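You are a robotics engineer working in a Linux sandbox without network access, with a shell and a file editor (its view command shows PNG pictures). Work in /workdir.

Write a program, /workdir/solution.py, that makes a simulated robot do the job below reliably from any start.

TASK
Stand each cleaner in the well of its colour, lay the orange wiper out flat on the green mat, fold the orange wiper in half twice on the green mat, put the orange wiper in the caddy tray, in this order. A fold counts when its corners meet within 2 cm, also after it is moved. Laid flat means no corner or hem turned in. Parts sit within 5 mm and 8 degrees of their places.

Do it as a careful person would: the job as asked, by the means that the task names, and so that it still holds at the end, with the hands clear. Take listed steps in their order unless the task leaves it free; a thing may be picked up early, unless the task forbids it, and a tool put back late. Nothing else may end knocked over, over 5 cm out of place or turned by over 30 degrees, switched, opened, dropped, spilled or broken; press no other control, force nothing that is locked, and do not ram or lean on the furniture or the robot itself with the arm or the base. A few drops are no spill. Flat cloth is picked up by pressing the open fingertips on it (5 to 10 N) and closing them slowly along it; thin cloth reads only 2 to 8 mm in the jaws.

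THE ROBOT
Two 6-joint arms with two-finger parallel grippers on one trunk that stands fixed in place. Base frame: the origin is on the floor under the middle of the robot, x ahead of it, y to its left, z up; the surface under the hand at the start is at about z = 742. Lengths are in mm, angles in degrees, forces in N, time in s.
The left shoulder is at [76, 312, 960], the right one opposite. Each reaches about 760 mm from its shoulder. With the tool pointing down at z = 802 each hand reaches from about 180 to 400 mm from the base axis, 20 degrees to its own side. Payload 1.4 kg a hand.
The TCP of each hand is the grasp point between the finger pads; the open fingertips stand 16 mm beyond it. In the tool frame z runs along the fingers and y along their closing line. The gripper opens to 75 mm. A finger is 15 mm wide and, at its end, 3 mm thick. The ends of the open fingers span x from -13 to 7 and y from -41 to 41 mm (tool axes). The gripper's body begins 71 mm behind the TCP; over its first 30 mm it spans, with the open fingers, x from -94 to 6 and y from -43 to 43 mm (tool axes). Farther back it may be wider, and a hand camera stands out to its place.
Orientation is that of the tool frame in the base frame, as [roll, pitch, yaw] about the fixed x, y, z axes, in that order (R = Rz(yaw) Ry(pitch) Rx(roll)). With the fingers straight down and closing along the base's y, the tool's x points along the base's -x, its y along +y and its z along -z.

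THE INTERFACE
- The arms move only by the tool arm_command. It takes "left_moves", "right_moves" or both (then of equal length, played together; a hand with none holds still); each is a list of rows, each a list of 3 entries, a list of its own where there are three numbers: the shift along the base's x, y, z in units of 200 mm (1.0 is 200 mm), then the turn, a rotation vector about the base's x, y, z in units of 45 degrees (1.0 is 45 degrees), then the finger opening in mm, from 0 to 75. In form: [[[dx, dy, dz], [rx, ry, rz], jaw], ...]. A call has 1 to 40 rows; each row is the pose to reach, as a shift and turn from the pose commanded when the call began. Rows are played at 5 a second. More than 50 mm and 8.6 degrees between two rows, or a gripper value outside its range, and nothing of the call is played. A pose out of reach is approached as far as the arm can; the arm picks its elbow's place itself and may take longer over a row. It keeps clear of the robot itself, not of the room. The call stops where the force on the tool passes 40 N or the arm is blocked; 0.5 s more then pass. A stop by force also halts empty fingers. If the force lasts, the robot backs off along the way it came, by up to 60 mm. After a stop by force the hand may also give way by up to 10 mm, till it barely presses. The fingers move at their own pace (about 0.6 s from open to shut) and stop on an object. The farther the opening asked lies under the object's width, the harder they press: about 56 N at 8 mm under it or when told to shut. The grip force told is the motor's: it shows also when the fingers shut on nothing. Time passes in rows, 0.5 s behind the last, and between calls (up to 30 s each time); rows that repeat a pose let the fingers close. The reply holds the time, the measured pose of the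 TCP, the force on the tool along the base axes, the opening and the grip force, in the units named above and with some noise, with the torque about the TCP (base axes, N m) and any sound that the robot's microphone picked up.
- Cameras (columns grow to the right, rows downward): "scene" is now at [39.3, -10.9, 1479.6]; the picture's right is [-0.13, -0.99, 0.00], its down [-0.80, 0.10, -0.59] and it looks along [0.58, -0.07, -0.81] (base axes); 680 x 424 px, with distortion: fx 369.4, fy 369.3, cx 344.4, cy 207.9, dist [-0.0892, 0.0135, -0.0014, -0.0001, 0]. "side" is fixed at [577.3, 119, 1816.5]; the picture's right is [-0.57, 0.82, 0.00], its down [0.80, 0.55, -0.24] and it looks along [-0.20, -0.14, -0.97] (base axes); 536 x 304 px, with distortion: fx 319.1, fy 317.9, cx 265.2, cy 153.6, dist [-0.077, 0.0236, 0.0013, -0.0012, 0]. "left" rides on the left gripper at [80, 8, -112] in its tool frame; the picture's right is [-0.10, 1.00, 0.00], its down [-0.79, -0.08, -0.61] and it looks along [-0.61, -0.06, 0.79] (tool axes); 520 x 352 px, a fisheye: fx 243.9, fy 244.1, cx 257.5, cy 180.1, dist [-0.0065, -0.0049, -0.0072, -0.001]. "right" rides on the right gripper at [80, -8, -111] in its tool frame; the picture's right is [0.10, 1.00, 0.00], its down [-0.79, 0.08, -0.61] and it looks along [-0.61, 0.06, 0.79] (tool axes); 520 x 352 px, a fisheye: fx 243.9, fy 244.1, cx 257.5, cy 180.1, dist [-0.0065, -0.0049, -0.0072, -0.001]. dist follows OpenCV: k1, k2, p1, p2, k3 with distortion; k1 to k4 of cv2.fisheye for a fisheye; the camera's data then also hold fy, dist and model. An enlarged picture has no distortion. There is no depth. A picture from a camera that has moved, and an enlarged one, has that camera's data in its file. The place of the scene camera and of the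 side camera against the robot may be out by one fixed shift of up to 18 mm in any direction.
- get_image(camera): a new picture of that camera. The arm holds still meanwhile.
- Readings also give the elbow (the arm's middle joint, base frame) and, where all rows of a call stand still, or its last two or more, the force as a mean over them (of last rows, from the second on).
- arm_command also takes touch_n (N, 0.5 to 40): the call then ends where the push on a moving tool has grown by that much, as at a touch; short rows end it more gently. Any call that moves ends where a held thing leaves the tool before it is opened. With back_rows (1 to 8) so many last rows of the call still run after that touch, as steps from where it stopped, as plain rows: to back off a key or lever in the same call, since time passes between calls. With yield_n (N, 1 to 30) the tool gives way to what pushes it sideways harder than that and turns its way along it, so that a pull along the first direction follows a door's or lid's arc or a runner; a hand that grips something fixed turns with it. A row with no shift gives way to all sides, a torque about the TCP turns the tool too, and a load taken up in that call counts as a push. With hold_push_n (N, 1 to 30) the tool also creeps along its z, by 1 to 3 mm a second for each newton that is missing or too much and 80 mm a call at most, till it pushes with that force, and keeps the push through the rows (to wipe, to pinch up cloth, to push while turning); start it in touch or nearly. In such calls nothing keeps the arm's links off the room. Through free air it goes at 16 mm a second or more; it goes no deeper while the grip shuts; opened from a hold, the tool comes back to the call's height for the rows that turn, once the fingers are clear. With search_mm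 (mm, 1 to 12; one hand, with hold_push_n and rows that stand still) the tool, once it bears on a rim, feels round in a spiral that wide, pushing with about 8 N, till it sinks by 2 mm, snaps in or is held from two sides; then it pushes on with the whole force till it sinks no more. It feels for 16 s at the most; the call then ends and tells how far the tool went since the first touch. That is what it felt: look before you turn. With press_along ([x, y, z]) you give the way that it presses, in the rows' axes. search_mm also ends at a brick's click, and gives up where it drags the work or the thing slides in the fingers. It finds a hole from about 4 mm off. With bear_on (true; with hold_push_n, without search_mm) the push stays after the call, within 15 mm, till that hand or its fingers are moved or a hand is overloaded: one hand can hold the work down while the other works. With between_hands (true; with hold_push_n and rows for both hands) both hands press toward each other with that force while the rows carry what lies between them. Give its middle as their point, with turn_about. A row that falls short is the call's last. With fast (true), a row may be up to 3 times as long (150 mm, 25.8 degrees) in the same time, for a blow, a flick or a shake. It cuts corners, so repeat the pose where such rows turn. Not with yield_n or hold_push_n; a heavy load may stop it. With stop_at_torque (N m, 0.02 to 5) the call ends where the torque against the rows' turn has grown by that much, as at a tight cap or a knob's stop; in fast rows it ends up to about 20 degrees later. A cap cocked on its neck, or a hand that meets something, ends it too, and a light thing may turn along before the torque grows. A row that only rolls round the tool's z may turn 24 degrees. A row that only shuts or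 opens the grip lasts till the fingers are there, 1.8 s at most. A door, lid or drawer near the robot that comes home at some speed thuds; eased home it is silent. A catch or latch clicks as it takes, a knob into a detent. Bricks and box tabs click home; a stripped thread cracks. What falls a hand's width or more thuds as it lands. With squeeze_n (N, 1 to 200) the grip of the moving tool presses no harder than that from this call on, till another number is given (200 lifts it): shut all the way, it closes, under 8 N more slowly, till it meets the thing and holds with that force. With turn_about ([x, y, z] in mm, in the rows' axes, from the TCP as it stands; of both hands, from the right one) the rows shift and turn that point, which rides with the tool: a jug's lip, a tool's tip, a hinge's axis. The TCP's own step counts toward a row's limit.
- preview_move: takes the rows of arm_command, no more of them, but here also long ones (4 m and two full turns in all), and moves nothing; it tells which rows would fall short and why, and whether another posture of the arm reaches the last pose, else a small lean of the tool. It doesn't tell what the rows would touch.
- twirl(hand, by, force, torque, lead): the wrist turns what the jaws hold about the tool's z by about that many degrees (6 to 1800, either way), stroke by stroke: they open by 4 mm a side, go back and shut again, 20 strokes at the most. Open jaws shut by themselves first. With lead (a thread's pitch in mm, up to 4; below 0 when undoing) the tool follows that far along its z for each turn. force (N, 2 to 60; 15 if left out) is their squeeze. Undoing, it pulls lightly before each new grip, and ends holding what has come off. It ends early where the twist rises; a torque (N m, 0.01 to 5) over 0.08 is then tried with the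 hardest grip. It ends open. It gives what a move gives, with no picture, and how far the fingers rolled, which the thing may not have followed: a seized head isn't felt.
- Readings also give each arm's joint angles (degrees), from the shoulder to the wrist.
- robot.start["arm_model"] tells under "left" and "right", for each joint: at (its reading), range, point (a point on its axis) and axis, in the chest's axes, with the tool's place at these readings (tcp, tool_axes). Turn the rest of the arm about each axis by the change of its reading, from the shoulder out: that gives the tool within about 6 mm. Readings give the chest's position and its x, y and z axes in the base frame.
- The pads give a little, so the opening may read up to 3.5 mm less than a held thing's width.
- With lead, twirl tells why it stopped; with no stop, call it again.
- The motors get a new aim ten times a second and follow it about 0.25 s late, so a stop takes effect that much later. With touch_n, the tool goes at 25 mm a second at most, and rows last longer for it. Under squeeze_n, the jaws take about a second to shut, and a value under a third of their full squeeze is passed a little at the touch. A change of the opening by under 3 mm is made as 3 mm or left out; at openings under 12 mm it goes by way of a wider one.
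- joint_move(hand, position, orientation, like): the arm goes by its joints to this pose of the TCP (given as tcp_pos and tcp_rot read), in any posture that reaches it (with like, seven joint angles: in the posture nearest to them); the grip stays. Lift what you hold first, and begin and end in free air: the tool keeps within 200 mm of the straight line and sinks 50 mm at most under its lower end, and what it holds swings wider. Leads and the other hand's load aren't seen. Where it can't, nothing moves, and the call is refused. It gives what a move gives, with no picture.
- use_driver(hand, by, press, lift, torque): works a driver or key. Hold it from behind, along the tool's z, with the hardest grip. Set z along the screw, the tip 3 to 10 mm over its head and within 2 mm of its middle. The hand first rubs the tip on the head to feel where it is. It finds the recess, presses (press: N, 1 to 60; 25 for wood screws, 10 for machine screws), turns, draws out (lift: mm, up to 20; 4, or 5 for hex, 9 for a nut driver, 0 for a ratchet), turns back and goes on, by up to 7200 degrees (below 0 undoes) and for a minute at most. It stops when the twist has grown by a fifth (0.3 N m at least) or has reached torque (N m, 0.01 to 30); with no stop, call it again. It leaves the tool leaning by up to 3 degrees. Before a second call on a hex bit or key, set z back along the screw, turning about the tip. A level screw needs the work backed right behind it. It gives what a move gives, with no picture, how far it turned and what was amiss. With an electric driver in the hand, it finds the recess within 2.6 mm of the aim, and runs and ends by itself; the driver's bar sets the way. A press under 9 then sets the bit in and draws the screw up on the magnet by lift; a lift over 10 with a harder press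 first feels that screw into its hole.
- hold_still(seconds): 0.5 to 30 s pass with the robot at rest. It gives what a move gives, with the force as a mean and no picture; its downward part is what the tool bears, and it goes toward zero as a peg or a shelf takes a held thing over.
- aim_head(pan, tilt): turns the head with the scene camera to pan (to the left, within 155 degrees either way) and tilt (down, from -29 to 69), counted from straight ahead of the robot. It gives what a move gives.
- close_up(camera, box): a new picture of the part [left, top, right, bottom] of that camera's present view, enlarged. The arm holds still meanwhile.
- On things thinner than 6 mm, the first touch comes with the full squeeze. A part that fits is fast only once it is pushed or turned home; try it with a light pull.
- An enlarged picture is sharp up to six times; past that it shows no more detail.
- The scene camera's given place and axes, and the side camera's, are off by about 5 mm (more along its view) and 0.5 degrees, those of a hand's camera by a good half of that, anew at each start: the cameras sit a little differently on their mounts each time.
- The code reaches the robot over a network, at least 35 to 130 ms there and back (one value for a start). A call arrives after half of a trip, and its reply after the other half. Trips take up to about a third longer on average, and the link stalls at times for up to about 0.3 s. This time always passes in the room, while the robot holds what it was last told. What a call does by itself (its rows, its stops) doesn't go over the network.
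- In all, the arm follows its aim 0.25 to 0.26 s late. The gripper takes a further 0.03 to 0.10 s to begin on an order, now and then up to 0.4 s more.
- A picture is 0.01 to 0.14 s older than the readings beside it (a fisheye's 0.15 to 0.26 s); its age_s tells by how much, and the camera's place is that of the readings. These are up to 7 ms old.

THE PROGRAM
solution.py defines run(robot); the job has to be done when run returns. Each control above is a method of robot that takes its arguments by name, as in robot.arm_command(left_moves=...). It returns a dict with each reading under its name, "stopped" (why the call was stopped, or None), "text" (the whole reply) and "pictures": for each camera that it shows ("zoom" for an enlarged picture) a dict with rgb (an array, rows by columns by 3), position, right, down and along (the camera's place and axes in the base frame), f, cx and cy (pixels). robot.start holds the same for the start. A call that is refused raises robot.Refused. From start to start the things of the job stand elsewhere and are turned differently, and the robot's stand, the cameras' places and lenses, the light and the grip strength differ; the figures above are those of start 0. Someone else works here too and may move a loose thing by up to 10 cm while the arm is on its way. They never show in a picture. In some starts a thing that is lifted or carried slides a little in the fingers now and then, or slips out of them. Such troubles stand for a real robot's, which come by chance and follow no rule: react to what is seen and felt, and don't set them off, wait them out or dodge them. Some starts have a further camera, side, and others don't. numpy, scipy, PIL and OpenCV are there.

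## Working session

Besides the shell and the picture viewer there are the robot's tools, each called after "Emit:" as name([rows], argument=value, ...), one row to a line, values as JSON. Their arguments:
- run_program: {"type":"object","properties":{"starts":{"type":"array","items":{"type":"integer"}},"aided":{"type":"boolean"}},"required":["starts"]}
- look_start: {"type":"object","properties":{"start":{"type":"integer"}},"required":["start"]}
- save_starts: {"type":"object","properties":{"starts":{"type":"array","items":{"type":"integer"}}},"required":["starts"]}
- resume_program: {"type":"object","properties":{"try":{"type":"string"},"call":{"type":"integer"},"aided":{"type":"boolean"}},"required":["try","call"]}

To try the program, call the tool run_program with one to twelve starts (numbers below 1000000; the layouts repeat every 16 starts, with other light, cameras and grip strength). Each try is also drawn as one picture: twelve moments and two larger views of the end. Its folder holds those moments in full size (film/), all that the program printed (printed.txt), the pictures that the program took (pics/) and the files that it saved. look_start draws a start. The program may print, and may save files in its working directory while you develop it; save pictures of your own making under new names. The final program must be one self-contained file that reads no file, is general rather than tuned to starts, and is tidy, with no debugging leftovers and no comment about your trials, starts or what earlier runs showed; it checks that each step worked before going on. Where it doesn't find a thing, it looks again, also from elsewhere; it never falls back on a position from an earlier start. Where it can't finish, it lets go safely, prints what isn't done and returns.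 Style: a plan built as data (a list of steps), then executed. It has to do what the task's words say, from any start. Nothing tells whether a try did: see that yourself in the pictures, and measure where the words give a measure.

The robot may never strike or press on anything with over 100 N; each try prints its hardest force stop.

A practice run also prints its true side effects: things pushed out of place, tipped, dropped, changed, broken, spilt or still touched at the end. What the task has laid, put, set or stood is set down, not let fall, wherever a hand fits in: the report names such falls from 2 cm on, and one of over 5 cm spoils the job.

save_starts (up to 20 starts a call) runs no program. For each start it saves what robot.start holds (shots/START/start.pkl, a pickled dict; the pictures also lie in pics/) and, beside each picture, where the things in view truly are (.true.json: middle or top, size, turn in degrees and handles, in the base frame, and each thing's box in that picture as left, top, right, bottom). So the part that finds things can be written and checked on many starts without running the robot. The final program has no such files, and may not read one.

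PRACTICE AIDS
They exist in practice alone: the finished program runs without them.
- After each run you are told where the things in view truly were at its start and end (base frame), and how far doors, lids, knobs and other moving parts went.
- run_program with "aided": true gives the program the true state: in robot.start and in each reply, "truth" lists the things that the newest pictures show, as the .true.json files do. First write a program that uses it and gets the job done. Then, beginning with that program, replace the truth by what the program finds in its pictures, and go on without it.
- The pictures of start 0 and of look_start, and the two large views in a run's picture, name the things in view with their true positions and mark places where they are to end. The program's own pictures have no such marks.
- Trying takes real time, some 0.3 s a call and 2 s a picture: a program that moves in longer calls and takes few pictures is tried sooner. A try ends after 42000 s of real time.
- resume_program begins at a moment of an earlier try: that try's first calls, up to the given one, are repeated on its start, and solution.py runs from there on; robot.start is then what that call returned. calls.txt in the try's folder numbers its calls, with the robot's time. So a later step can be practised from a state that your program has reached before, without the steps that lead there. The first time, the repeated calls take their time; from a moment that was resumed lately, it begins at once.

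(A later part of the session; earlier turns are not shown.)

Emit:
run_program(starts=[1,2,3,4,5,6,7,9,10,13,14,15], aided=true)

```text
start 1: the program ran to its end; ended at 600 s after 549 calls; force stops 0; side effects: none; picture: runs/017_start1/film.png
truly, at the start (base frame, mm): contact cleaner can middle [619.0, -45.0, 802.0], turned 47.0 degrees; alcohol bottle middle [634.0, 82.0, 790.0], turned 151.0 degrees; swab tube middle [627.0, -135.0, 785.0], turned 178.0 degrees; grease pen middle [486.0, 128.0, 795.0], turned -60.0 degrees; orange wiper middle [339.0, -208.0, 759.0], its own corners [[448.0, -200.0, 746.0], [380.0, -253.0, 743.0], [254.0, -195.0, 745.0], [343.0, -118.0, 757.0]], 27% lying open; green mat top [360.0, -245.0, 742.0], turned 90.0 degrees; caddy tray top [294.0, 80.0, 744.0], turned 90.0 degrees; blue lead middle [294.0, 383.0, 743.0]; brown lead middle [294.0, 485.0, 743.0]; blue plug middle [422.0, 407.0, 746.0], turned -90.0 degrees; brown plug middle [422.0, 461.0, 746.0], turned -90.0 degrees; black lead middle [294.0, 281.0, 743.0]; blue plug middle [422.0, 359.0, 746.0], turned -90.0 degrees; brown plug middle [422.0, 509.0, 746.0], turned -90.0 degrees; black plug middle [422.0, 305.0, 746.0], turned -90.0 degrees; black plug middle [422.0, 257.0, 746.0], turned -90.0 degrees
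truly, at the end (base frame, mm): contact cleaner can middle [426.0, 146.0, 807.0], turned 8.0 degrees; alcohol bottle middle [426.0, 92.0, 795.0], turned 160.0 degrees; swab tube middle [424.0, 45.0, 790.0], turned -114.0 degrees; grease pen middle [484.0, 128.0, 795.0], turned -60.0 degrees; orange wiper middle [339.0, -208.0, 759.0], its own corners [[448.0, -200.0, 746.0], [380.0, -253.0, 743.0], [254.0, -195.0, 745.0], [343.0, -118.0, 757.0]], 27% lying open; green mat top [360.0, -245.0, 742.0], turned 90.0 degrees; caddy tray top [296.0, 80.0, 744.0], turned 89.0 degrees; brown lead middle [294.0, 485.0, 743.0]; blue lead middle [294.0, 383.0, 743.0]; brown plug middle [422.0, 509.0, 746.0], turned -90.0 degrees; brown plug middle [422.0, 461.0, 746.0], turned -90.0 degrees; blue plug middle [422.0, 407.0, 746.0], turned -90.0 degrees; blue plug middle [422.0, 359.0, 746.0], turned -90.0 degrees; black lead middle [294.0, 281.0, 743.0]; black plug middle [422.0, 305.0, 746.0], turned -90.0 degrees; blue work t-shirt middle [374.0, -766.0, 786.0], its own corners (two of the hem, then the upper outer ends) [[472.0, -809.0, 742.0], [440.0, -790.0, 741.0], [470.0, -726.0, 770.0], [470.0, -741.0, 744.0]], the middle of its top edge [315.0, -745.0, 819.0], 12% lying open

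start 2: the program ran to its end; ended at 612 s after 532 calls; force stops 0; side effects: none; picture: runs/017_start2/film.png
truly, at the start (base frame, mm): contact cleaner can middle [621.0, 71.0, 802.0], turned 49.0 degrees; alcohol bottle middle [662.0, -186.0, 790.0], turned -121.0 degrees; swab tube middle [610.0, -21.0, 785.0], turned -82.0 degrees; grease pen middle [540.0, 108.0, 795.0], turned -113.0 degrees; orange wiper middle [430.0, -224.0, 759.0], its own corners [[546.0, -219.0, 745.0], [480.0, -278.0, 743.0], [341.0, -205.0, 744.0], [394.0, -110.0, 752.0]], 30% lying open; green mat top [410.0, -245.0, 742.0], turned 90.0 degrees; caddy tray top [344.0, 80.0, 744.0], turned 90.0 degrees; blue lead middle [344.0, 383.0, 743.0]; brown lead middle [344.0, 485.0, 743.0]; black lead middle [344.0, 281.0, 743.0]; blue plug middle [472.0, 407.0, 746.0], turned -90.0 degrees; brown plug middle [472.0, 461.0, 746.0], turned -90.0 degrees; blue plug middle [472.0, 359.0, 746.0], turned -90.0 degrees; brown plug middle [472.0, 509.0, 746.0], turned -90.0 degrees; black plug middle [472.0, 305.0, 746.0], turned -90.0 degrees; black plug middle [472.0, 257.0, 746.0], turned -90.0 degrees
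truly, at the end (base frame, mm): contact cleaner can middle [621.0, 74.0, 802.0], turned 50.0 degrees; alcohol bottle middle [476.0, 92.0, 795.0], turned -92.0 degrees; swab tube middle [474.0, 46.0, 790.0], turned -34.0 degrees; grease pen middle [474.0, 6.0, 800.0], turned -46.0 degrees; orange wiper middle [430.0, -224.0, 759.0], its own corners [[546.0, -219.0, 745.0], [480.0, -278.0, 743.0], [341.0, -205.0, 744.0], [394.0, -110.0, 752.0]], 30% lying open; green mat top [410.0, -245.0, 742.0], turned 90.0 degrees; caddy tray top [346.0, 80.0, 744.0], turned 89.0 degrees; brown lead middle [344.0, 485.0, 743.0]; blue lead middle [344.0, 383.0, 743.0]; brown plug middle [472.0, 461.0, 746.0], turned -90.0 degrees; brown plug middle [472.0, 509.0, 746.0], turned -90.0 degrees; blue plug middle [472.0, 407.0, 746.0], turned -90.0 degrees; black lead middle [344.0, 281.0, 743.0]; blue plug middle [472.0, 359.0, 746.0], turned -90.0 degrees; black plug middle [472.0, 305.0, 746.0], turned -90.0 degrees; blue work t-shirt middle [424.0, -766.0, 786.0], its own corners (two of the hem, then the upper outer ends) [[522.0, -809.0, 742.0], [490.0, -790.0, 741.0], [520.0, -726.0, 770.0], [520.0, -741.0, 744.0]], the middle of its top edge [365.0, -745.0, 819.0], 12% lying open

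start 3: the program ran to its end; ended at 694 s after 656 calls; force stops 0; side effects: none; picture: runs/017_start3/film.png
truly, at the start (base frame, mm): contact cleaner can middle [503.0, 42.0, 802.0], turned 78.0 degrees; alcohol bottle middle [603.0, 73.0, 790.0], turned 135.0 degrees; swab tube middle [517.0, 159.0, 785.0], turned -176.0 degrees; grease pen middle [502.0, 112.0, 795.0], turned -76.0 degrees; orange wiper middle [415.0, -214.0, 759.0], its own corners [[509.0, -150.0, 743.0], [477.0, -241.0, 743.0], [357.0, -245.0, 743.0], [383.0, -133.0, 766.0]], 29% lying open; green mat top [360.0, -195.0, 742.0], turned 90.0 degrees; caddy tray top [294.0, 130.0, 744.0], turned 90.0 degrees; blue lead middle [294.0, 433.0, 743.0]; brown lead middle [294.0, 535.0, 743.0]; black lead middle [294.0, 331.0, 743.0]; blue plug middle [422.0, 457.0, 746.0], turned -90.0 degrees; blue plug middle [422.0, 409.0, 746.0], turned -90.0 degrees; brown plug middle [422.0, 511.0, 746.0], turned -90.0 degrees; black plug middle [422.0, 355.0, 746.0], turned -90.0 degrees; brown plug middle [422.0, 559.0, 746.0], turned -90.0 degrees; black plug middle [422.0, 307.0, 746.0], turned -90.0 degrees
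truly, at the end (base frame, mm): contact cleaner can middle [503.0, 42.0, 802.0], turned 78.0 degrees; alcohol bottle middle [603.0, 73.0, 790.0], turned 135.0 degrees; swab tube middle [518.0, 158.0, 785.0], turned -174.0 degrees; grease pen middle [424.0, 56.0, 800.0], turned -17.0 degrees; orange wiper middle [415.0, -214.0, 759.0], its own corners [[509.0, -150.0, 743.0], [477.0, -241.0, 743.0], [357.0, -245.0, 743.0], [383.0, -133.0, 766.0]], 29% lying open; green mat top [360.0, -195.0, 742.0], turned 90.0 degrees; caddy tray top [294.0, 130.0, 744.0], turned 90.0 degrees; brown lead middle [294.0, 535.0, 743.0]; blue lead middle [294.0, 433.0, 743.0]; brown plug middle [422.0, 511.0, 746.0], turned -90.0 degrees; blue plug middle [422.0, 457.0, 746.0], turned -90.0 degrees; brown plug middle [422.0, 559.0, 746.0], turned -90.0 degrees; blue plug middle [422.0, 409.0, 746.0], turned -90.0 degrees; black lead middle [294.0, 331.0, 743.0]; black plug middle [422.0, 355.0, 746.0], turned -90.0 degrees; blue work t-shirt middle [374.0, -716.0, 786.0], its own corners (two of the hem, then the upper outer ends) [[472.0, -759.0, 742.0], [440.0, -740.0, 741.0], [470.0, -676.0, 770.0], [470.0, -691.0, 744.0]], the middle of its top edge [315.0, -695.0, 819.0], 12% lying open

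start 4: the program ran to its end; ended at 686 s after 683 calls; force stops 0; side effects: none; picture: runs/017_start4/film.png
truly, at the start (base frame, mm): contact cleaner can middle [597.0, 49.0, 802.0], turned 171.0 degrees; alcohol bottle middle [563.0, 124.0, 790.0], turned -55.0 degrees; swab tube middle [652.0, 206.0, 785.0], turned 133.0 degrees; grease pen middle [546.0, 229.0, 795.0], turned -71.0 degrees; orange wiper middle [374.0, -259.0, 764.0], its own corners [[440.0, -171.0, 743.0], [433.0, -275.0, 743.0], [349.0, -303.0, 743.0], [384.0, -199.0, 774.0]], 25% lying open; green mat top [360.0, -195.0, 742.0], turned 90.0 degrees; caddy tray top [294.0, 130.0, 744.0], turned 90.0 degrees; blue lead middle [294.0, 433.0, 743.0]; brown lead middle [294.0, 535.0, 743.0]; black lead middle [294.0, 331.0, 743.0]; blue plug middle [422.0, 457.0, 746.0], turned -90.0 degrees; blue plug middle [422.0, 409.0, 746.0], turned -90.0 degrees; brown plug middle [422.0, 511.0, 746.0], turned -90.0 degrees; black plug middle [422.0, 355.0, 746.0], turned -90.0 degrees; brown plug middle [422.0, 559.0, 746.0], turned -90.0 degrees; black plug middle [422.0, 307.0, 746.0], turned -90.0 degrees
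truly, at the end (base frame, mm): contact cleaner can middle [597.0, 49.0, 802.0], turned 171.0 degrees; alcohol bottle middle [563.0, 124.0, 790.0], turned -55.0 degrees; swab tube middle [652.0, 206.0, 785.0], turned 133.0 degrees; grease pen middle [548.0, 213.0, 795.0], turned -71.0 degrees; orange wiper middle [374.0, -259.0, 764.0], its own corners [[440.0, -171.0, 743.0], [433.0, -275.0, 743.0], [349.0, -303.0, 743.0], [384.0, -199.0, 774.0]], 25% lying open; green mat top [360.0, -195.0, 742.0], turned 90.0 degrees; caddy tray top [295.0, 129.0, 744.0], turned 90.0 degrees; brown lead middle [294.0, 535.0, 743.0]; blue lead middle [294.0, 433.0, 743.0]; brown plug middle [422.0, 511.0, 746.0], turned -90.0 degrees; blue plug middle [422.0, 457.0, 746.0], turned -90.0 degrees; brown plug middle [422.0, 559.0, 746.0], turned -90.0 degrees; blue plug middle [422.0, 409.0, 746.0], turned -90.0 degrees; black lead middle [294.0, 331.0, 743.0]; black plug middle [422.0, 355.0, 746.0], turned -90.0 degrees; blue work t-shirt middle [374.0, -716.0, 786.0], its own corners (two of the hem, then the upper outer ends) [[472.0, -759.0, 742.0], [440.0, -740.0, 741.0], [470.0, -676.0, 770.0], [470.0, -691.0, 744.0]], the middle of its top edge [315.0, -695.0, 819.0], 12% lying open

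start 5: the program ran to its end; ended at 246 s after 216 calls; force stops 0; side effects: none; picture: runs/017_start5/film.png
truly, at the start (base frame, mm): contact cleaner can middle [640.0, 18.0, 802.0], turned 154.0 degrees; alcohol bottle middle [683.0, 240.0, 790.0], turned -113.0 degrees; swab tube middle [545.0, 165.0, 785.0], turned 22.0 degrees; grease pen middle [657.0, 171.0, 795.0], turned -68.0 degrees; orange wiper middle [361.0, -152.0, 758.0], its own corners [[442.0, -71.0, 743.0], [426.0, -159.0, 743.0], [303.0, -197.0, 743.0], [318.0, -79.0, 757.0]], 27% lying open; green mat top [410.0, -145.0, 742.0], turned 90.0 degrees; caddy tray top [344.0, 180.0, 744.0], turned 90.0 degrees; blue lead middle [344.0, 483.0, 743.0]; black lead middle [344.0, 381.0, 743.0]; brown lead middle [344.0, 585.0, 743.0]; blue plug middle [472.0, 459.0, 746.0], turned -90.0 degrees; blue plug middle [472.0, 507.0, 746.0], turned -90.0 degrees; black plug middle [472.0, 405.0, 746.0], turned -90.0 degrees; brown plug middle [472.0, 561.0, 746.0], turned -90.0 degrees; black plug middle [472.0, 357.0, 746.0], turned -90.0 degrees; brown plug middle [472.0, 609.0, 746.0], turned -90.0 degrees
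truly, at the end (base frame, mm): contact cleaner can middle [485.0, 297.0, 807.0], turned -176.0 degrees; alcohol bottle middle [562.0, 329.0, 759.0], turned -171.0 degrees; swab tube middle [530.0, 219.0, 793.0], turned 18.0 degrees; grease pen middle [517.0, 161.0, 800.0], turned -70.0 degrees; orange wiper middle [361.0, -152.0, 758.0], its own corners [[442.0, -71.0, 743.0], [426.0, -159.0, 743.0], [303.0, -197.0, 743.0], [318.0, -79.0, 757.0]], 27% lying open; green mat top [410.0, -145.0, 742.0], turned 90.0 degrees; caddy tray top [375.0, 201.0, 744.0], turned 104.0 degrees; blue lead middle [344.0, 483.0, 743.0]; brown lead middle [344.0, 585.0, 743.0]; black lead middle [344.0, 381.0, 743.0]; blue plug middle [472.0, 507.0, 746.0], turned -90.0 degrees; blue plug middle [472.0, 459.0, 746.0], turned -90.0 degrees; brown plug middle [472.0, 561.0, 746.0], turned -90.0 degrees; blue work t-shirt middle [424.0, -666.0, 786.0], its own corners (two of the hem, then the upper outer ends) [[523.0, -709.0, 742.0], [490.0, -690.0, 741.0], [521.0, -626.0, 770.0], [520.0, -640.0, 744.0]], the middle of its top edge [365.0, -645.0, 819.0], 12% lying open; black plug middle [472.0, 405.0, 746.0], turned -90.0 degrees; brown plug middle [472.0, 609.0, 746.0], turned -90.0 degrees

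start 6: the program ran to its end; ended at 653 s after 659 calls; force stops 0; side effects: none; picture: runs/017_start6/film.png
truly, at the start (base frame, mm): contact cleaner can middle [587.0, 210.0, 802.0], turned 2.0 degrees; alcohol bottle middle [613.0, 108.0, 790.0], turned 24.0 degrees; swab tube middle [500.0, 161.0, 785.0], turned -124.0 degrees; grease pen middle [533.0, 257.0, 795.0], turned -84.0 degrees; orange wiper middle [363.0, -131.0, 758.0], its own corners [[467.0, -79.0, 747.0], [429.0, -154.0, 743.0], [305.0, -154.0, 743.0], [248.0, -85.0, 743.0]], 30% lying open; green mat top [360.0, -145.0, 742.0], turned 90.0 degrees; caddy tray top [294.0, 180.0, 744.0], turned 90.0 degrees; blue lead middle [294.0, 483.0, 743.0]; black lead middle [294.0, 381.0, 743.0]; brown lead middle [294.0, 585.0, 743.0]; blue plug middle [422.0, 459.0, 746.0], turned -90.0 degrees; blue plug middle [422.0, 507.0, 746.0], turned -90.0 degrees; black plug middle [422.0, 405.0, 746.0], turned -90.0 degrees; brown plug middle [422.0, 561.0, 746.0], turned -90.0 degrees; black plug middle [422.0, 357.0, 746.0], turned -90.0 degrees; brown plug middle [422.0, 609.0, 746.0], turned -90.0 degrees
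truly, at the end (base frame, mm): contact cleaner can middle [579.0, 219.0, 802.0], turned 0.0 degrees; alcohol bottle middle [465.0, 173.0, 795.0], turned 5.0 degrees; swab tube middle [542.0, 180.0, 755.0], turned -159.0 degrees; grease pen middle [503.0, 305.0, 750.0], turned -147.0 degrees; orange wiper middle [363.0, -131.0, 758.0], its own corners [[467.0, -79.0, 747.0], [429.0, -154.0, 743.0], [305.0, -154.0, 743.0], [248.0, -85.0, 743.0]], 30% lying open; green mat top [360.0, -145.0, 742.0], turned 90.0 degrees; caddy tray top [335.0, 163.0, 744.0], turned 89.0 degrees; blue lead middle [294.0, 483.0, 743.0]; brown lead middle [294.0, 585.0, 743.0]; black lead middle [294.0, 381.0, 743.0]; blue plug middle [422.0, 507.0, 746.0], turned -90.0 degrees; blue plug middle [422.0, 459.0, 746.0], turned -90.0 degrees; brown plug middle [422.0, 561.0, 746.0], turned -90.0 degrees; blue work t-shirt middle [374.0, -666.0, 786.0], its own corners (two of the hem, then the upper outer ends) [[472.0, -709.0, 742.0], [440.0, -690.0, 741.0], [470.0, -626.0, 770.0], [470.0, -641.0, 744.0]], the middle of its top edge [315.0, -645.0, 819.0], 12% lying open; black plug middle [422.0, 405.0, 746.0], turned -90.0 degrees; brown plug middle [422.0, 609.0, 746.0], turned -90.0 degrees

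start 7: the program ran to its end; ended at 708 s after 686 calls; force stops 0; side effects: none; picture: runs/017_start7/film.png
truly, at the start (base frame, mm): contact cleaner can middle [645.0, 67.0, 802.0], turned -102.0 degrees; alcohol bottle middle [666.0, 193.0, 790.0], turned 33.0 degrees; swab tube middle [633.0, 260.0, 785.0], turned -95.0 degrees; grease pen middle [547.0, 226.0, 795.0], turned -104.0 degrees; orange wiper middle [417.0, -176.0, 760.0], its own corners [[520.0, -158.0, 743.0], [464.0, -223.0, 743.0], [378.0, -210.0, 743.0], [403.0, -65.0, 752.0]], 25% lying open; green mat top [410.0, -145.0, 742.0], turned 90.0 degrees; caddy tray top [344.0, 180.0, 744.0], turned 90.0 degrees; blue lead middle [344.0, 483.0, 743.0]; black lead middle [344.0, 381.0, 743.0]; brown lead middle [344.0, 585.0, 743.0]; blue plug middle [472.0, 459.0, 746.0], turned -90.0 degrees; blue plug middle [472.0, 507.0, 746.0], turned -90.0 degrees; black plug middle [472.0, 405.0, 746.0], turned -90.0 degrees; brown plug middle [472.0, 561.0, 746.0], turned -90.0 degrees; black plug middle [472.0, 357.0, 746.0], turned -90.0 degrees; brown plug middle [472.0, 609.0, 746.0], turned -90.0 degrees
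truly, at the end (base frame, mm): contact cleaner can middle [645.0, 67.0, 802.0], turned -102.0 degrees; alcohol bottle middle [666.0, 193.0, 790.0], turned 33.0 degrees; swab tube middle [633.0, 260.0, 785.0], turned -95.0 degrees; grease pen middle [550.0, 227.0, 795.0], turned -109.0 degrees; orange wiper middle [417.0, -176.0, 760.0], its own corners [[520.0, -158.0, 743.0], [464.0, -223.0, 743.0], [378.0, -210.0, 743.0], [403.0, -65.0, 752.0]], 25% lying open; green mat top [410.0, -145.0, 742.0], turned 90.0 degrees; caddy tray top [344.0, 180.0, 744.0], turned 90.0 degrees; blue lead middle [344.0, 483.0, 743.0]; brown lead middle [344.0, 585.0, 743.0]; black lead middle [344.0, 381.0, 743.0]; blue plug middle [472.0, 507.0, 746.0], turned -90.0 degrees; blue plug middle [472.0, 459.0, 746.0], turned -90.0 degrees; brown plug middle [472.0, 561.0, 746.0], turned -90.0 degrees; blue work t-shirt middle [424.0, -666.0, 786.0], its own corners (two of the hem, then the upper outer ends) [[522.0, -709.0, 742.0], [490.0, -690.0, 741.0], [520.0, -626.0, 770.0], [520.0, -641.0, 744.0]], the middle of its top edge [365.0, -645.0, 819.0], 12% lying open; black plug middle [472.0, 405.0, 746.0], turned -90.0 degrees; brown plug middle [472.0, 609.0, 746.0], turned -90.0 degrees

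start 9: the program ran to its end; ended at 642 s after 636 calls; force stops 0; side effects: none; picture: runs/017_start9/film.png
truly, at the start (base frame, mm): contact cleaner can middle [624.0, 85.0, 802.0], turned 12.0 degrees; alcohol bottle middle [555.0, 56.0, 790.0], turned 8.0 degrees; swab tube middle [574.0, 169.0, 785.0], turned -34.0 degrees; grease pen middle [667.0, 160.0, 795.0], turned -120.0 degrees; orange wiper middle [423.0, -177.0, 762.0], its own corners [[484.0, -103.0, 751.0], [480.0, -197.0, 743.0], [365.0, -209.0, 743.0], [421.0, -99.0, 752.0]], 22% lying open; green mat top [410.0, -195.0, 742.0], turned 90.0 degrees; caddy tray top [344.0, 130.0, 744.0], turned 90.0 degrees; blue lead middle [344.0, 433.0, 743.0]; brown lead middle [344.0, 535.0, 743.0]; black lead middle [344.0, 331.0, 743.0]; blue plug middle [472.0, 457.0, 746.0], turned -90.0 degrees; blue plug middle [472.0, 409.0, 746.0], turned -90.0 degrees; brown plug middle [472.0, 511.0, 746.0], turned -90.0 degrees; black plug middle [472.0, 355.0, 746.0], turned -90.0 degrees; brown plug middle [472.0, 559.0, 746.0], turned -90.0 degrees; black plug middle [472.0, 307.0, 746.0], turned -90.0 degrees
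truly, at the end (base frame, mm): contact cleaner can middle [624.0, 85.0, 802.0], turned 12.0 degrees; alcohol bottle middle [563.0, 68.0, 790.0], turned 10.0 degrees; swab tube middle [473.0, 79.0, 790.0], turned -104.0 degrees; grease pen middle [472.0, 39.0, 800.0], turned -123.0 degrees; orange wiper middle [423.0, -177.0, 762.0], its own corners [[484.0, -103.0, 751.0], [480.0, -197.0, 743.0], [365.0, -209.0, 743.0], [421.0, -99.0, 752.0]], 22% lying open; green mat top [410.0, -195.0, 742.0], turned 90.0 degrees; caddy tray top [346.0, 120.0, 744.0], turned 87.0 degrees; brown lead middle [344.0, 535.0, 743.0]; blue lead middle [344.0, 433.0, 743.0]; brown plug middle [472.0, 511.0, 746.0], turned -90.0 degrees; blue plug middle [472.0, 457.0, 746.0], turned -90.0 degrees; brown plug middle [472.0, 559.0, 746.0], turned -90.0 degrees; black lead middle [344.0, 331.0, 743.0]; blue plug middle [472.0, 409.0, 746.0], turned -90.0 degrees; black plug middle [472.0, 355.0, 746.0], turned -90.0 degrees; blue work t-shirt middle [424.0, -716.0, 786.0], its own corners (two of the hem, then the upper outer ends) [[522.0, -759.0, 742.0], [490.0, -740.0, 741.0], [520.0, -676.0, 770.0], [520.0, -691.0, 744.0]], the middle of its top edge [365.0, -695.0, 819.0], 12% lying open

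start 10: the program ran to its end; ended at 670 s after 689 calls; force stops 0; side effects: none; picture: runs/017_start10/film.png
truly, at the start (base frame, mm): contact cleaner can middle [686.0, -32.0, 802.0], turned 31.0 degrees; alcohol bottle middle [717.0, 133.0, 790.0], turned -144.0 degrees; swab tube middle [542.0, 122.0, 785.0], turned -55.0 degrees; grease pen middle [527.0, 226.0, 795.0], turned -98.0 degrees; orange wiper middle [358.0, -252.0, 759.0], its own corners [[478.0, -240.0, 743.0], [410.0, -305.0, 743.0], [278.0, -251.0, 743.0], [297.0, -155.0, 743.0]], 29% lying open; green mat top [360.0, -195.0, 742.0], turned 90.0 degrees; caddy tray top [294.0, 130.0, 744.0], turned 90.0 degrees; blue lead middle [294.0, 433.0, 743.0]; brown lead middle [294.0, 535.0, 743.0]; black lead middle [294.0, 331.0, 743.0]; blue plug middle [422.0, 457.0, 746.0], turned -90.0 degrees; blue plug middle [422.0, 409.0, 746.0], turned -90.0 degrees; brown plug middle [422.0, 511.0, 746.0], turned -90.0 degrees; black plug middle [422.0, 355.0, 746.0], turned -90.0 degrees; brown plug middle [422.0, 559.0, 746.0], turned -90.0 degrees; black plug middle [422.0, 307.0, 746.0], turned -90.0 degrees
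truly, at the end (base frame, mm): contact cleaner can middle [686.0, -32.0, 802.0], turned 31.0 degrees; alcohol bottle middle [717.0, 133.0, 790.0], turned -144.0 degrees; swab tube middle [542.0, 122.0, 785.0], turned -55.0 degrees; grease pen middle [505.0, 235.0, 795.0], turned -92.0 degrees; orange wiper middle [358.0, -252.0, 759.0], its own corners [[478.0, -240.0, 743.0], [410.0, -305.0, 743.0], [278.0, -251.0, 743.0], [297.0, -155.0, 743.0]], 29% lying open; green mat top [360.0, -195.0, 742.0], turned 90.0 degrees; caddy tray top [294.0, 130.0, 744.0], turned 90.0 degrees; brown lead middle [294.0, 535.0, 743.0]; blue lead middle [294.0, 433.0, 743.0]; brown plug middle [422.0, 511.0, 746.0], turned -90.0 degrees; blue plug middle [422.0, 457.0, 746.0], turned -90.0 degrees; brown plug middle [422.0, 559.0, 746.0], turned -90.0 degrees; blue plug middle [422.0, 409.0, 746.0], turned -90.0 degrees; black lead middle [294.0, 331.0, 743.0]; black plug middle [422.0, 355.0, 746.0], turned -90.0 degrees; blue work t-shirt middle [374.0, -716.0, 786.0], its own corners (two of the hem, then the upper outer ends) [[472.0, -759.0, 742.0], [440.0, -740.0, 741.0], [470.0, -676.0, 770.0], [470.0, -691.0, 744.0]], the middle of its top edge [315.0, -695.0, 819.0], 12% lying open

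start 13: the program ran to its end; ended at 694 s after 688 calls; force stops 0; side effects: none; picture: runs/017_start13/film.png
truly, at the start (base frame, mm): contact cleaner can middle [674.0, 68.0, 802.0], turned -38.0 degrees; alcohol bottle middle [613.0, 153.0, 790.0], turned 20.0 degrees; swab tube middle [512.0, 53.0, 785.0], turned 20.0 degrees; grease pen middle [504.0, 214.0, 795.0], turned -81.0 degrees; orange wiper middle [313.0, -187.0, 757.0], its own corners [[402.0, -110.0, 745.0], [382.0, -196.0, 743.0], [289.0, -248.0, 743.0], [199.0, -129.0, 743.0]], 36% lying open; green mat top [360.0, -195.0, 742.0], turned 90.0 degrees; caddy tray top [294.0, 130.0, 744.0], turned 90.0 degrees; blue lead middle [294.0, 433.0, 743.0]; brown lead middle [294.0, 535.0, 743.0]; black lead middle [294.0, 331.0, 743.0]; blue plug middle [422.0, 457.0, 746.0], turned -90.0 degrees; blue plug middle [422.0, 409.0, 746.0], turned -90.0 degrees; brown plug middle [422.0, 511.0, 746.0], turned -90.0 degrees; black plug middle [422.0, 355.0, 746.0], turned -90.0 degrees; brown plug middle [422.0, 559.0, 746.0], turned -90.0 degrees; black plug middle [422.0, 307.0, 746.0], turned -90.0 degrees
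truly, at the end (base frame, mm): contact cleaner can middle [674.0, 68.0, 802.0], turned -38.0 degrees; alcohol bottle middle [613.0, 153.0, 790.0], turned 20.0 degrees; swab tube middle [512.0, 53.0, 785.0], turned 20.0 degrees; grease pen middle [503.0, 211.0, 795.0], turned -78.0 degrees; orange wiper middle [313.0, -187.0, 757.0], its own corners [[402.0, -110.0, 745.0], [382.0, -196.0, 743.0], [289.0, -248.0, 743.0], [199.0, -129.0, 743.0]], 36% lying open; green mat top [360.0, -195.0, 742.0], turned 90.0 degrees; caddy tray top [294.0, 130.0, 744.0], turned 90.0 degrees; brown lead middle [294.0, 535.0, 743.0]; blue lead middle [294.0, 433.0, 743.0]; brown plug middle [422.0, 511.0, 746.0], turned -90.0 degrees; blue plug middle [422.0, 457.0, 746.0], turned -90.0 degrees; brown plug middle [422.0, 559.0, 746.0], turned -90.0 degrees; blue plug middle [422.0, 409.0, 746.0], turned -90.0 degrees; black lead middle [294.0, 331.0, 743.0]; black plug middle [422.0, 355.0, 746.0], turned -90.0 degrees; blue work t-shirt middle [374.0, -716.0, 786.0], its own corners (two of the hem, then the upper outer ends) [[473.0, -759.0, 742.0], [440.0, -740.0, 741.0], [471.0, -676.0, 770.0], [470.0, -691.0, 744.0]], the middle of its top edge [315.0, -695.0, 819.0], 12% lying open

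start 14: the program ran to its end; ended at 690 s after 687 calls; force stops 0; side effects: none; picture: runs/017_start14/film.png
truly, at the start (base frame, mm): contact cleaner can middle [682.0, 131.0, 802.0], turned 47.0 degrees; alcohol bottle middle [740.0, 215.0, 790.0], turned 22.0 degrees; swab tube middle [551.0, 196.0, 785.0], turned 41.0 degrees; grease pen middle [540.0, 322.0, 795.0], turned -89.0 degrees; orange wiper middle [376.0, -100.0, 767.0], its own corners [[460.0, -80.0, 743.0], [405.0, -141.0, 743.0], [326.0, -117.0, 778.0], [401.0, -23.0, 752.0]], 18% lying open; green mat top [410.0, -95.0, 742.0], turned 90.0 degrees; caddy tray top [344.0, 230.0, 744.0], turned 90.0 degrees; cleaning caddy middle [375.0, 230.0, 759.0], turned -90.0 degrees; black lead middle [344.0, 431.0, 743.0]; black plug middle [472.0, 407.0, 746.0], turned -90.0 degrees; black plug middle [472.0, 455.0, 746.0], turned -90.0 degrees; blue plug middle [472.0, 509.0, 746.0], turned -90.0 degrees; blue lead middle [344.0, 533.0, 743.0]; blue plug middle [472.0, 557.0, 746.0], turned -90.0 degrees
truly, at the end (base frame, mm): contact cleaner can middle [682.0, 131.0, 802.0], turned 47.0 degrees; alcohol bottle middle [740.0, 215.0, 790.0], turned 22.0 degrees; swab tube middle [551.0, 196.0, 785.0], turned 41.0 degrees; grease pen middle [533.0, 326.0, 795.0], turned -87.0 degrees; orange wiper middle [376.0, -100.0, 767.0], its own corners [[460.0, -80.0, 743.0], [405.0, -141.0, 743.0], [326.0, -117.0, 778.0], [401.0, -23.0, 752.0]], 18% lying open; green mat top [410.0, -95.0, 742.0], turned 90.0 degrees; caddy tray top [345.0, 229.0, 744.0], turned 90.0 degrees; blue lead middle [344.0, 533.0, 743.0]; black lead middle [344.0, 431.0, 743.0]; blue work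 t-shirt middle [424.0, -616.0, 786.0], its own corners (two of the hem, then the upper outer ends) [[522.0, -659.0, 742.0], [490.0, -640.0, 741.0], [520.0, -576.0, 770.0], [520.0, -591.0, 744.0]], the middle of its top edge [365.0, -595.0, 819.0], 12% lying open; brown lead middle [344.0, 635.0, 743.0]; blue plug middle [472.0, 509.0, 746.0], turned -90.0 degrees; black plug middle [472.0, 455.0, 746.0], turned -90.0 degrees; blue plug middle [472.0, 557.0, 746.0], turned -90.0 degrees; black plug middle [472.0, 407.0, 746.0], turned -90.0 degrees; brown plug middle [472.0, 611.0, 746.0], turned -90.0 degrees

start 15: the program ran to its end; ended at 709 s after 692 calls; force stops 0; side effects: none; picture: runs/017_start15/film.png
truly, at the start (base frame, mm): contact cleaner can middle [671.0, -37.0, 802.0], turned -24.0 degrees; alcohol bottle middle [626.0, 198.0, 790.0], turned -37.0 degrees; swab tube middle [544.0, 136.0, 785.0], turned -111.0 degrees; grease pen middle [565.0, 223.0, 795.0], turned -104.0 degrees; orange wiper middle [406.0, -109.0, 761.0], its own corners [[489.0, -46.0, 745.0], [456.0, -137.0, 743.0], [335.0, -127.0, 743.0], [428.0, -26.0, 774.0]], 23% lying open; green mat top [410.0, -145.0, 742.0], turned 90.0 degrees; caddy tray top [344.0, 180.0, 744.0], turned 90.0 degrees; blue lead middle [344.0, 483.0, 743.0]; black lead middle [344.0, 381.0, 743.0]; brown lead middle [344.0, 585.0, 743.0]; blue plug middle [472.0, 459.0, 746.0], turned -90.0 degrees; blue plug middle [472.0, 507.0, 746.0], turned -90.0 degrees; black plug middle [472.0, 405.0, 746.0], turned -90.0 degrees; brown plug middle [472.0, 561.0, 746.0], turned -90.0 degrees; black plug middle [472.0, 357.0, 746.0], turned -90.0 degrees; cleaning caddy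 middle [375.0, 180.0, 759.0], turned -90.0 degrees
truly, at the end (base frame, mm): contact cleaner can middle [671.0, -37.0, 802.0], turned -24.0 degrees; alcohol bottle middle [626.0, 198.0, 790.0], turned -37.0 degrees; swab tube middle [544.0, 136.0, 785.0], turned -111.0 degrees; grease pen middle [552.0, 215.0, 795.0], turned -106.0 degrees; orange wiper middle [406.0, -109.0, 761.0], its own corners [[489.0, -46.0, 745.0], [456.0, -137.0, 743.0], [335.0, -127.0, 743.0], [428.0, -26.0, 774.0]], 23% lying open; green mat top [410.0, -145.0, 742.0], turned 90.0 degrees; caddy tray top [346.0, 179.0, 744.0], turned 91.0 degrees; blue lead middle [344.0, 483.0, 743.0]; brown lead middle [344.0, 585.0, 743.0]; black lead middle [344.0, 381.0, 743.0]; blue plug middle [472.0, 507.0, 746.0], turned -90.0 degrees; blue plug middle [472.0, 459.0, 746.0], turned -90.0 degrees; brown plug middle [472.0, 561.0, 746.0], turned -90.0 degrees; blue work t-shirt middle [424.0, -666.0, 786.0], its own corners (two of the hem, then the upper outer ends) [[522.0, -709.0, 742.0], [490.0, -690.0, 741.0], [520.0, -626.0, 770.0], [520.0, -641.0, 744.0]], the middle of its top edge [365.0, -645.0, 819.0], 12% lying open; black plug middle [472.0, 405.0, 746.0], turned -90.0 degrees; brown plug middle [472.0, 609.0, 746.0], turned -90.0 degrees
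```

```bash
cd /workdir && ls runs | tail -30 && wc -l src/*.py dev/*.py
```

```text
015_start0
015_start1
015_start10
015_start11
015_start14
015_start3
016_start0
016_start1
016_start10
016_start11
016_start12
016_start14
016_start15
016_start2
016_start3
016_start5
016_start8
016_start9
017_start1
017_start10
017_start13
017_start14
017_start15
017_start2
017_start3
017_start4
017_start5
017_start6
017_start7
017_start9
   259 src/10_geometry.py
   192 src/20_rig.py
    76 src/30_vision.py
   167 src/40_bench.py
   396 src/50_cleaners.py
   156 src/60_cloth.py
    18 dev/calfit.py
    50 dev/calfit2.py
    46 dev/calfit3.py
    21 dev/calfit4.py
    11 dev/capcheck.py
    32 dev/common.py
    63 dev/devtools.py
    23 dev/dims.py
     4 dev/ed.py
    74 dev/expA.py
    23 dev/expB.py
    44 dev/expC.py
    36 dev/expD.py
    31 dev/expE.py
    72 dev/expF.py
   101 dev/expG.py
    17 dev/expH.py
    18 dev/expI.py
    21 dev/fake.py
    24 dev/footcheck.py
    17 dev/footscan.py
    19 dev/gm.py
    89 dev/lib0.py
    34 dev/matsize.py
    12 dev/pinches.py
    20 dev/plancheck.py
    44 dev/poseerr.py
    32 dev/setup.py
  1246 dev/sol.py
    29 dev/strip.py
    13 dev/surveycheck.py
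    10 dev/trials.py
  3540 total
```

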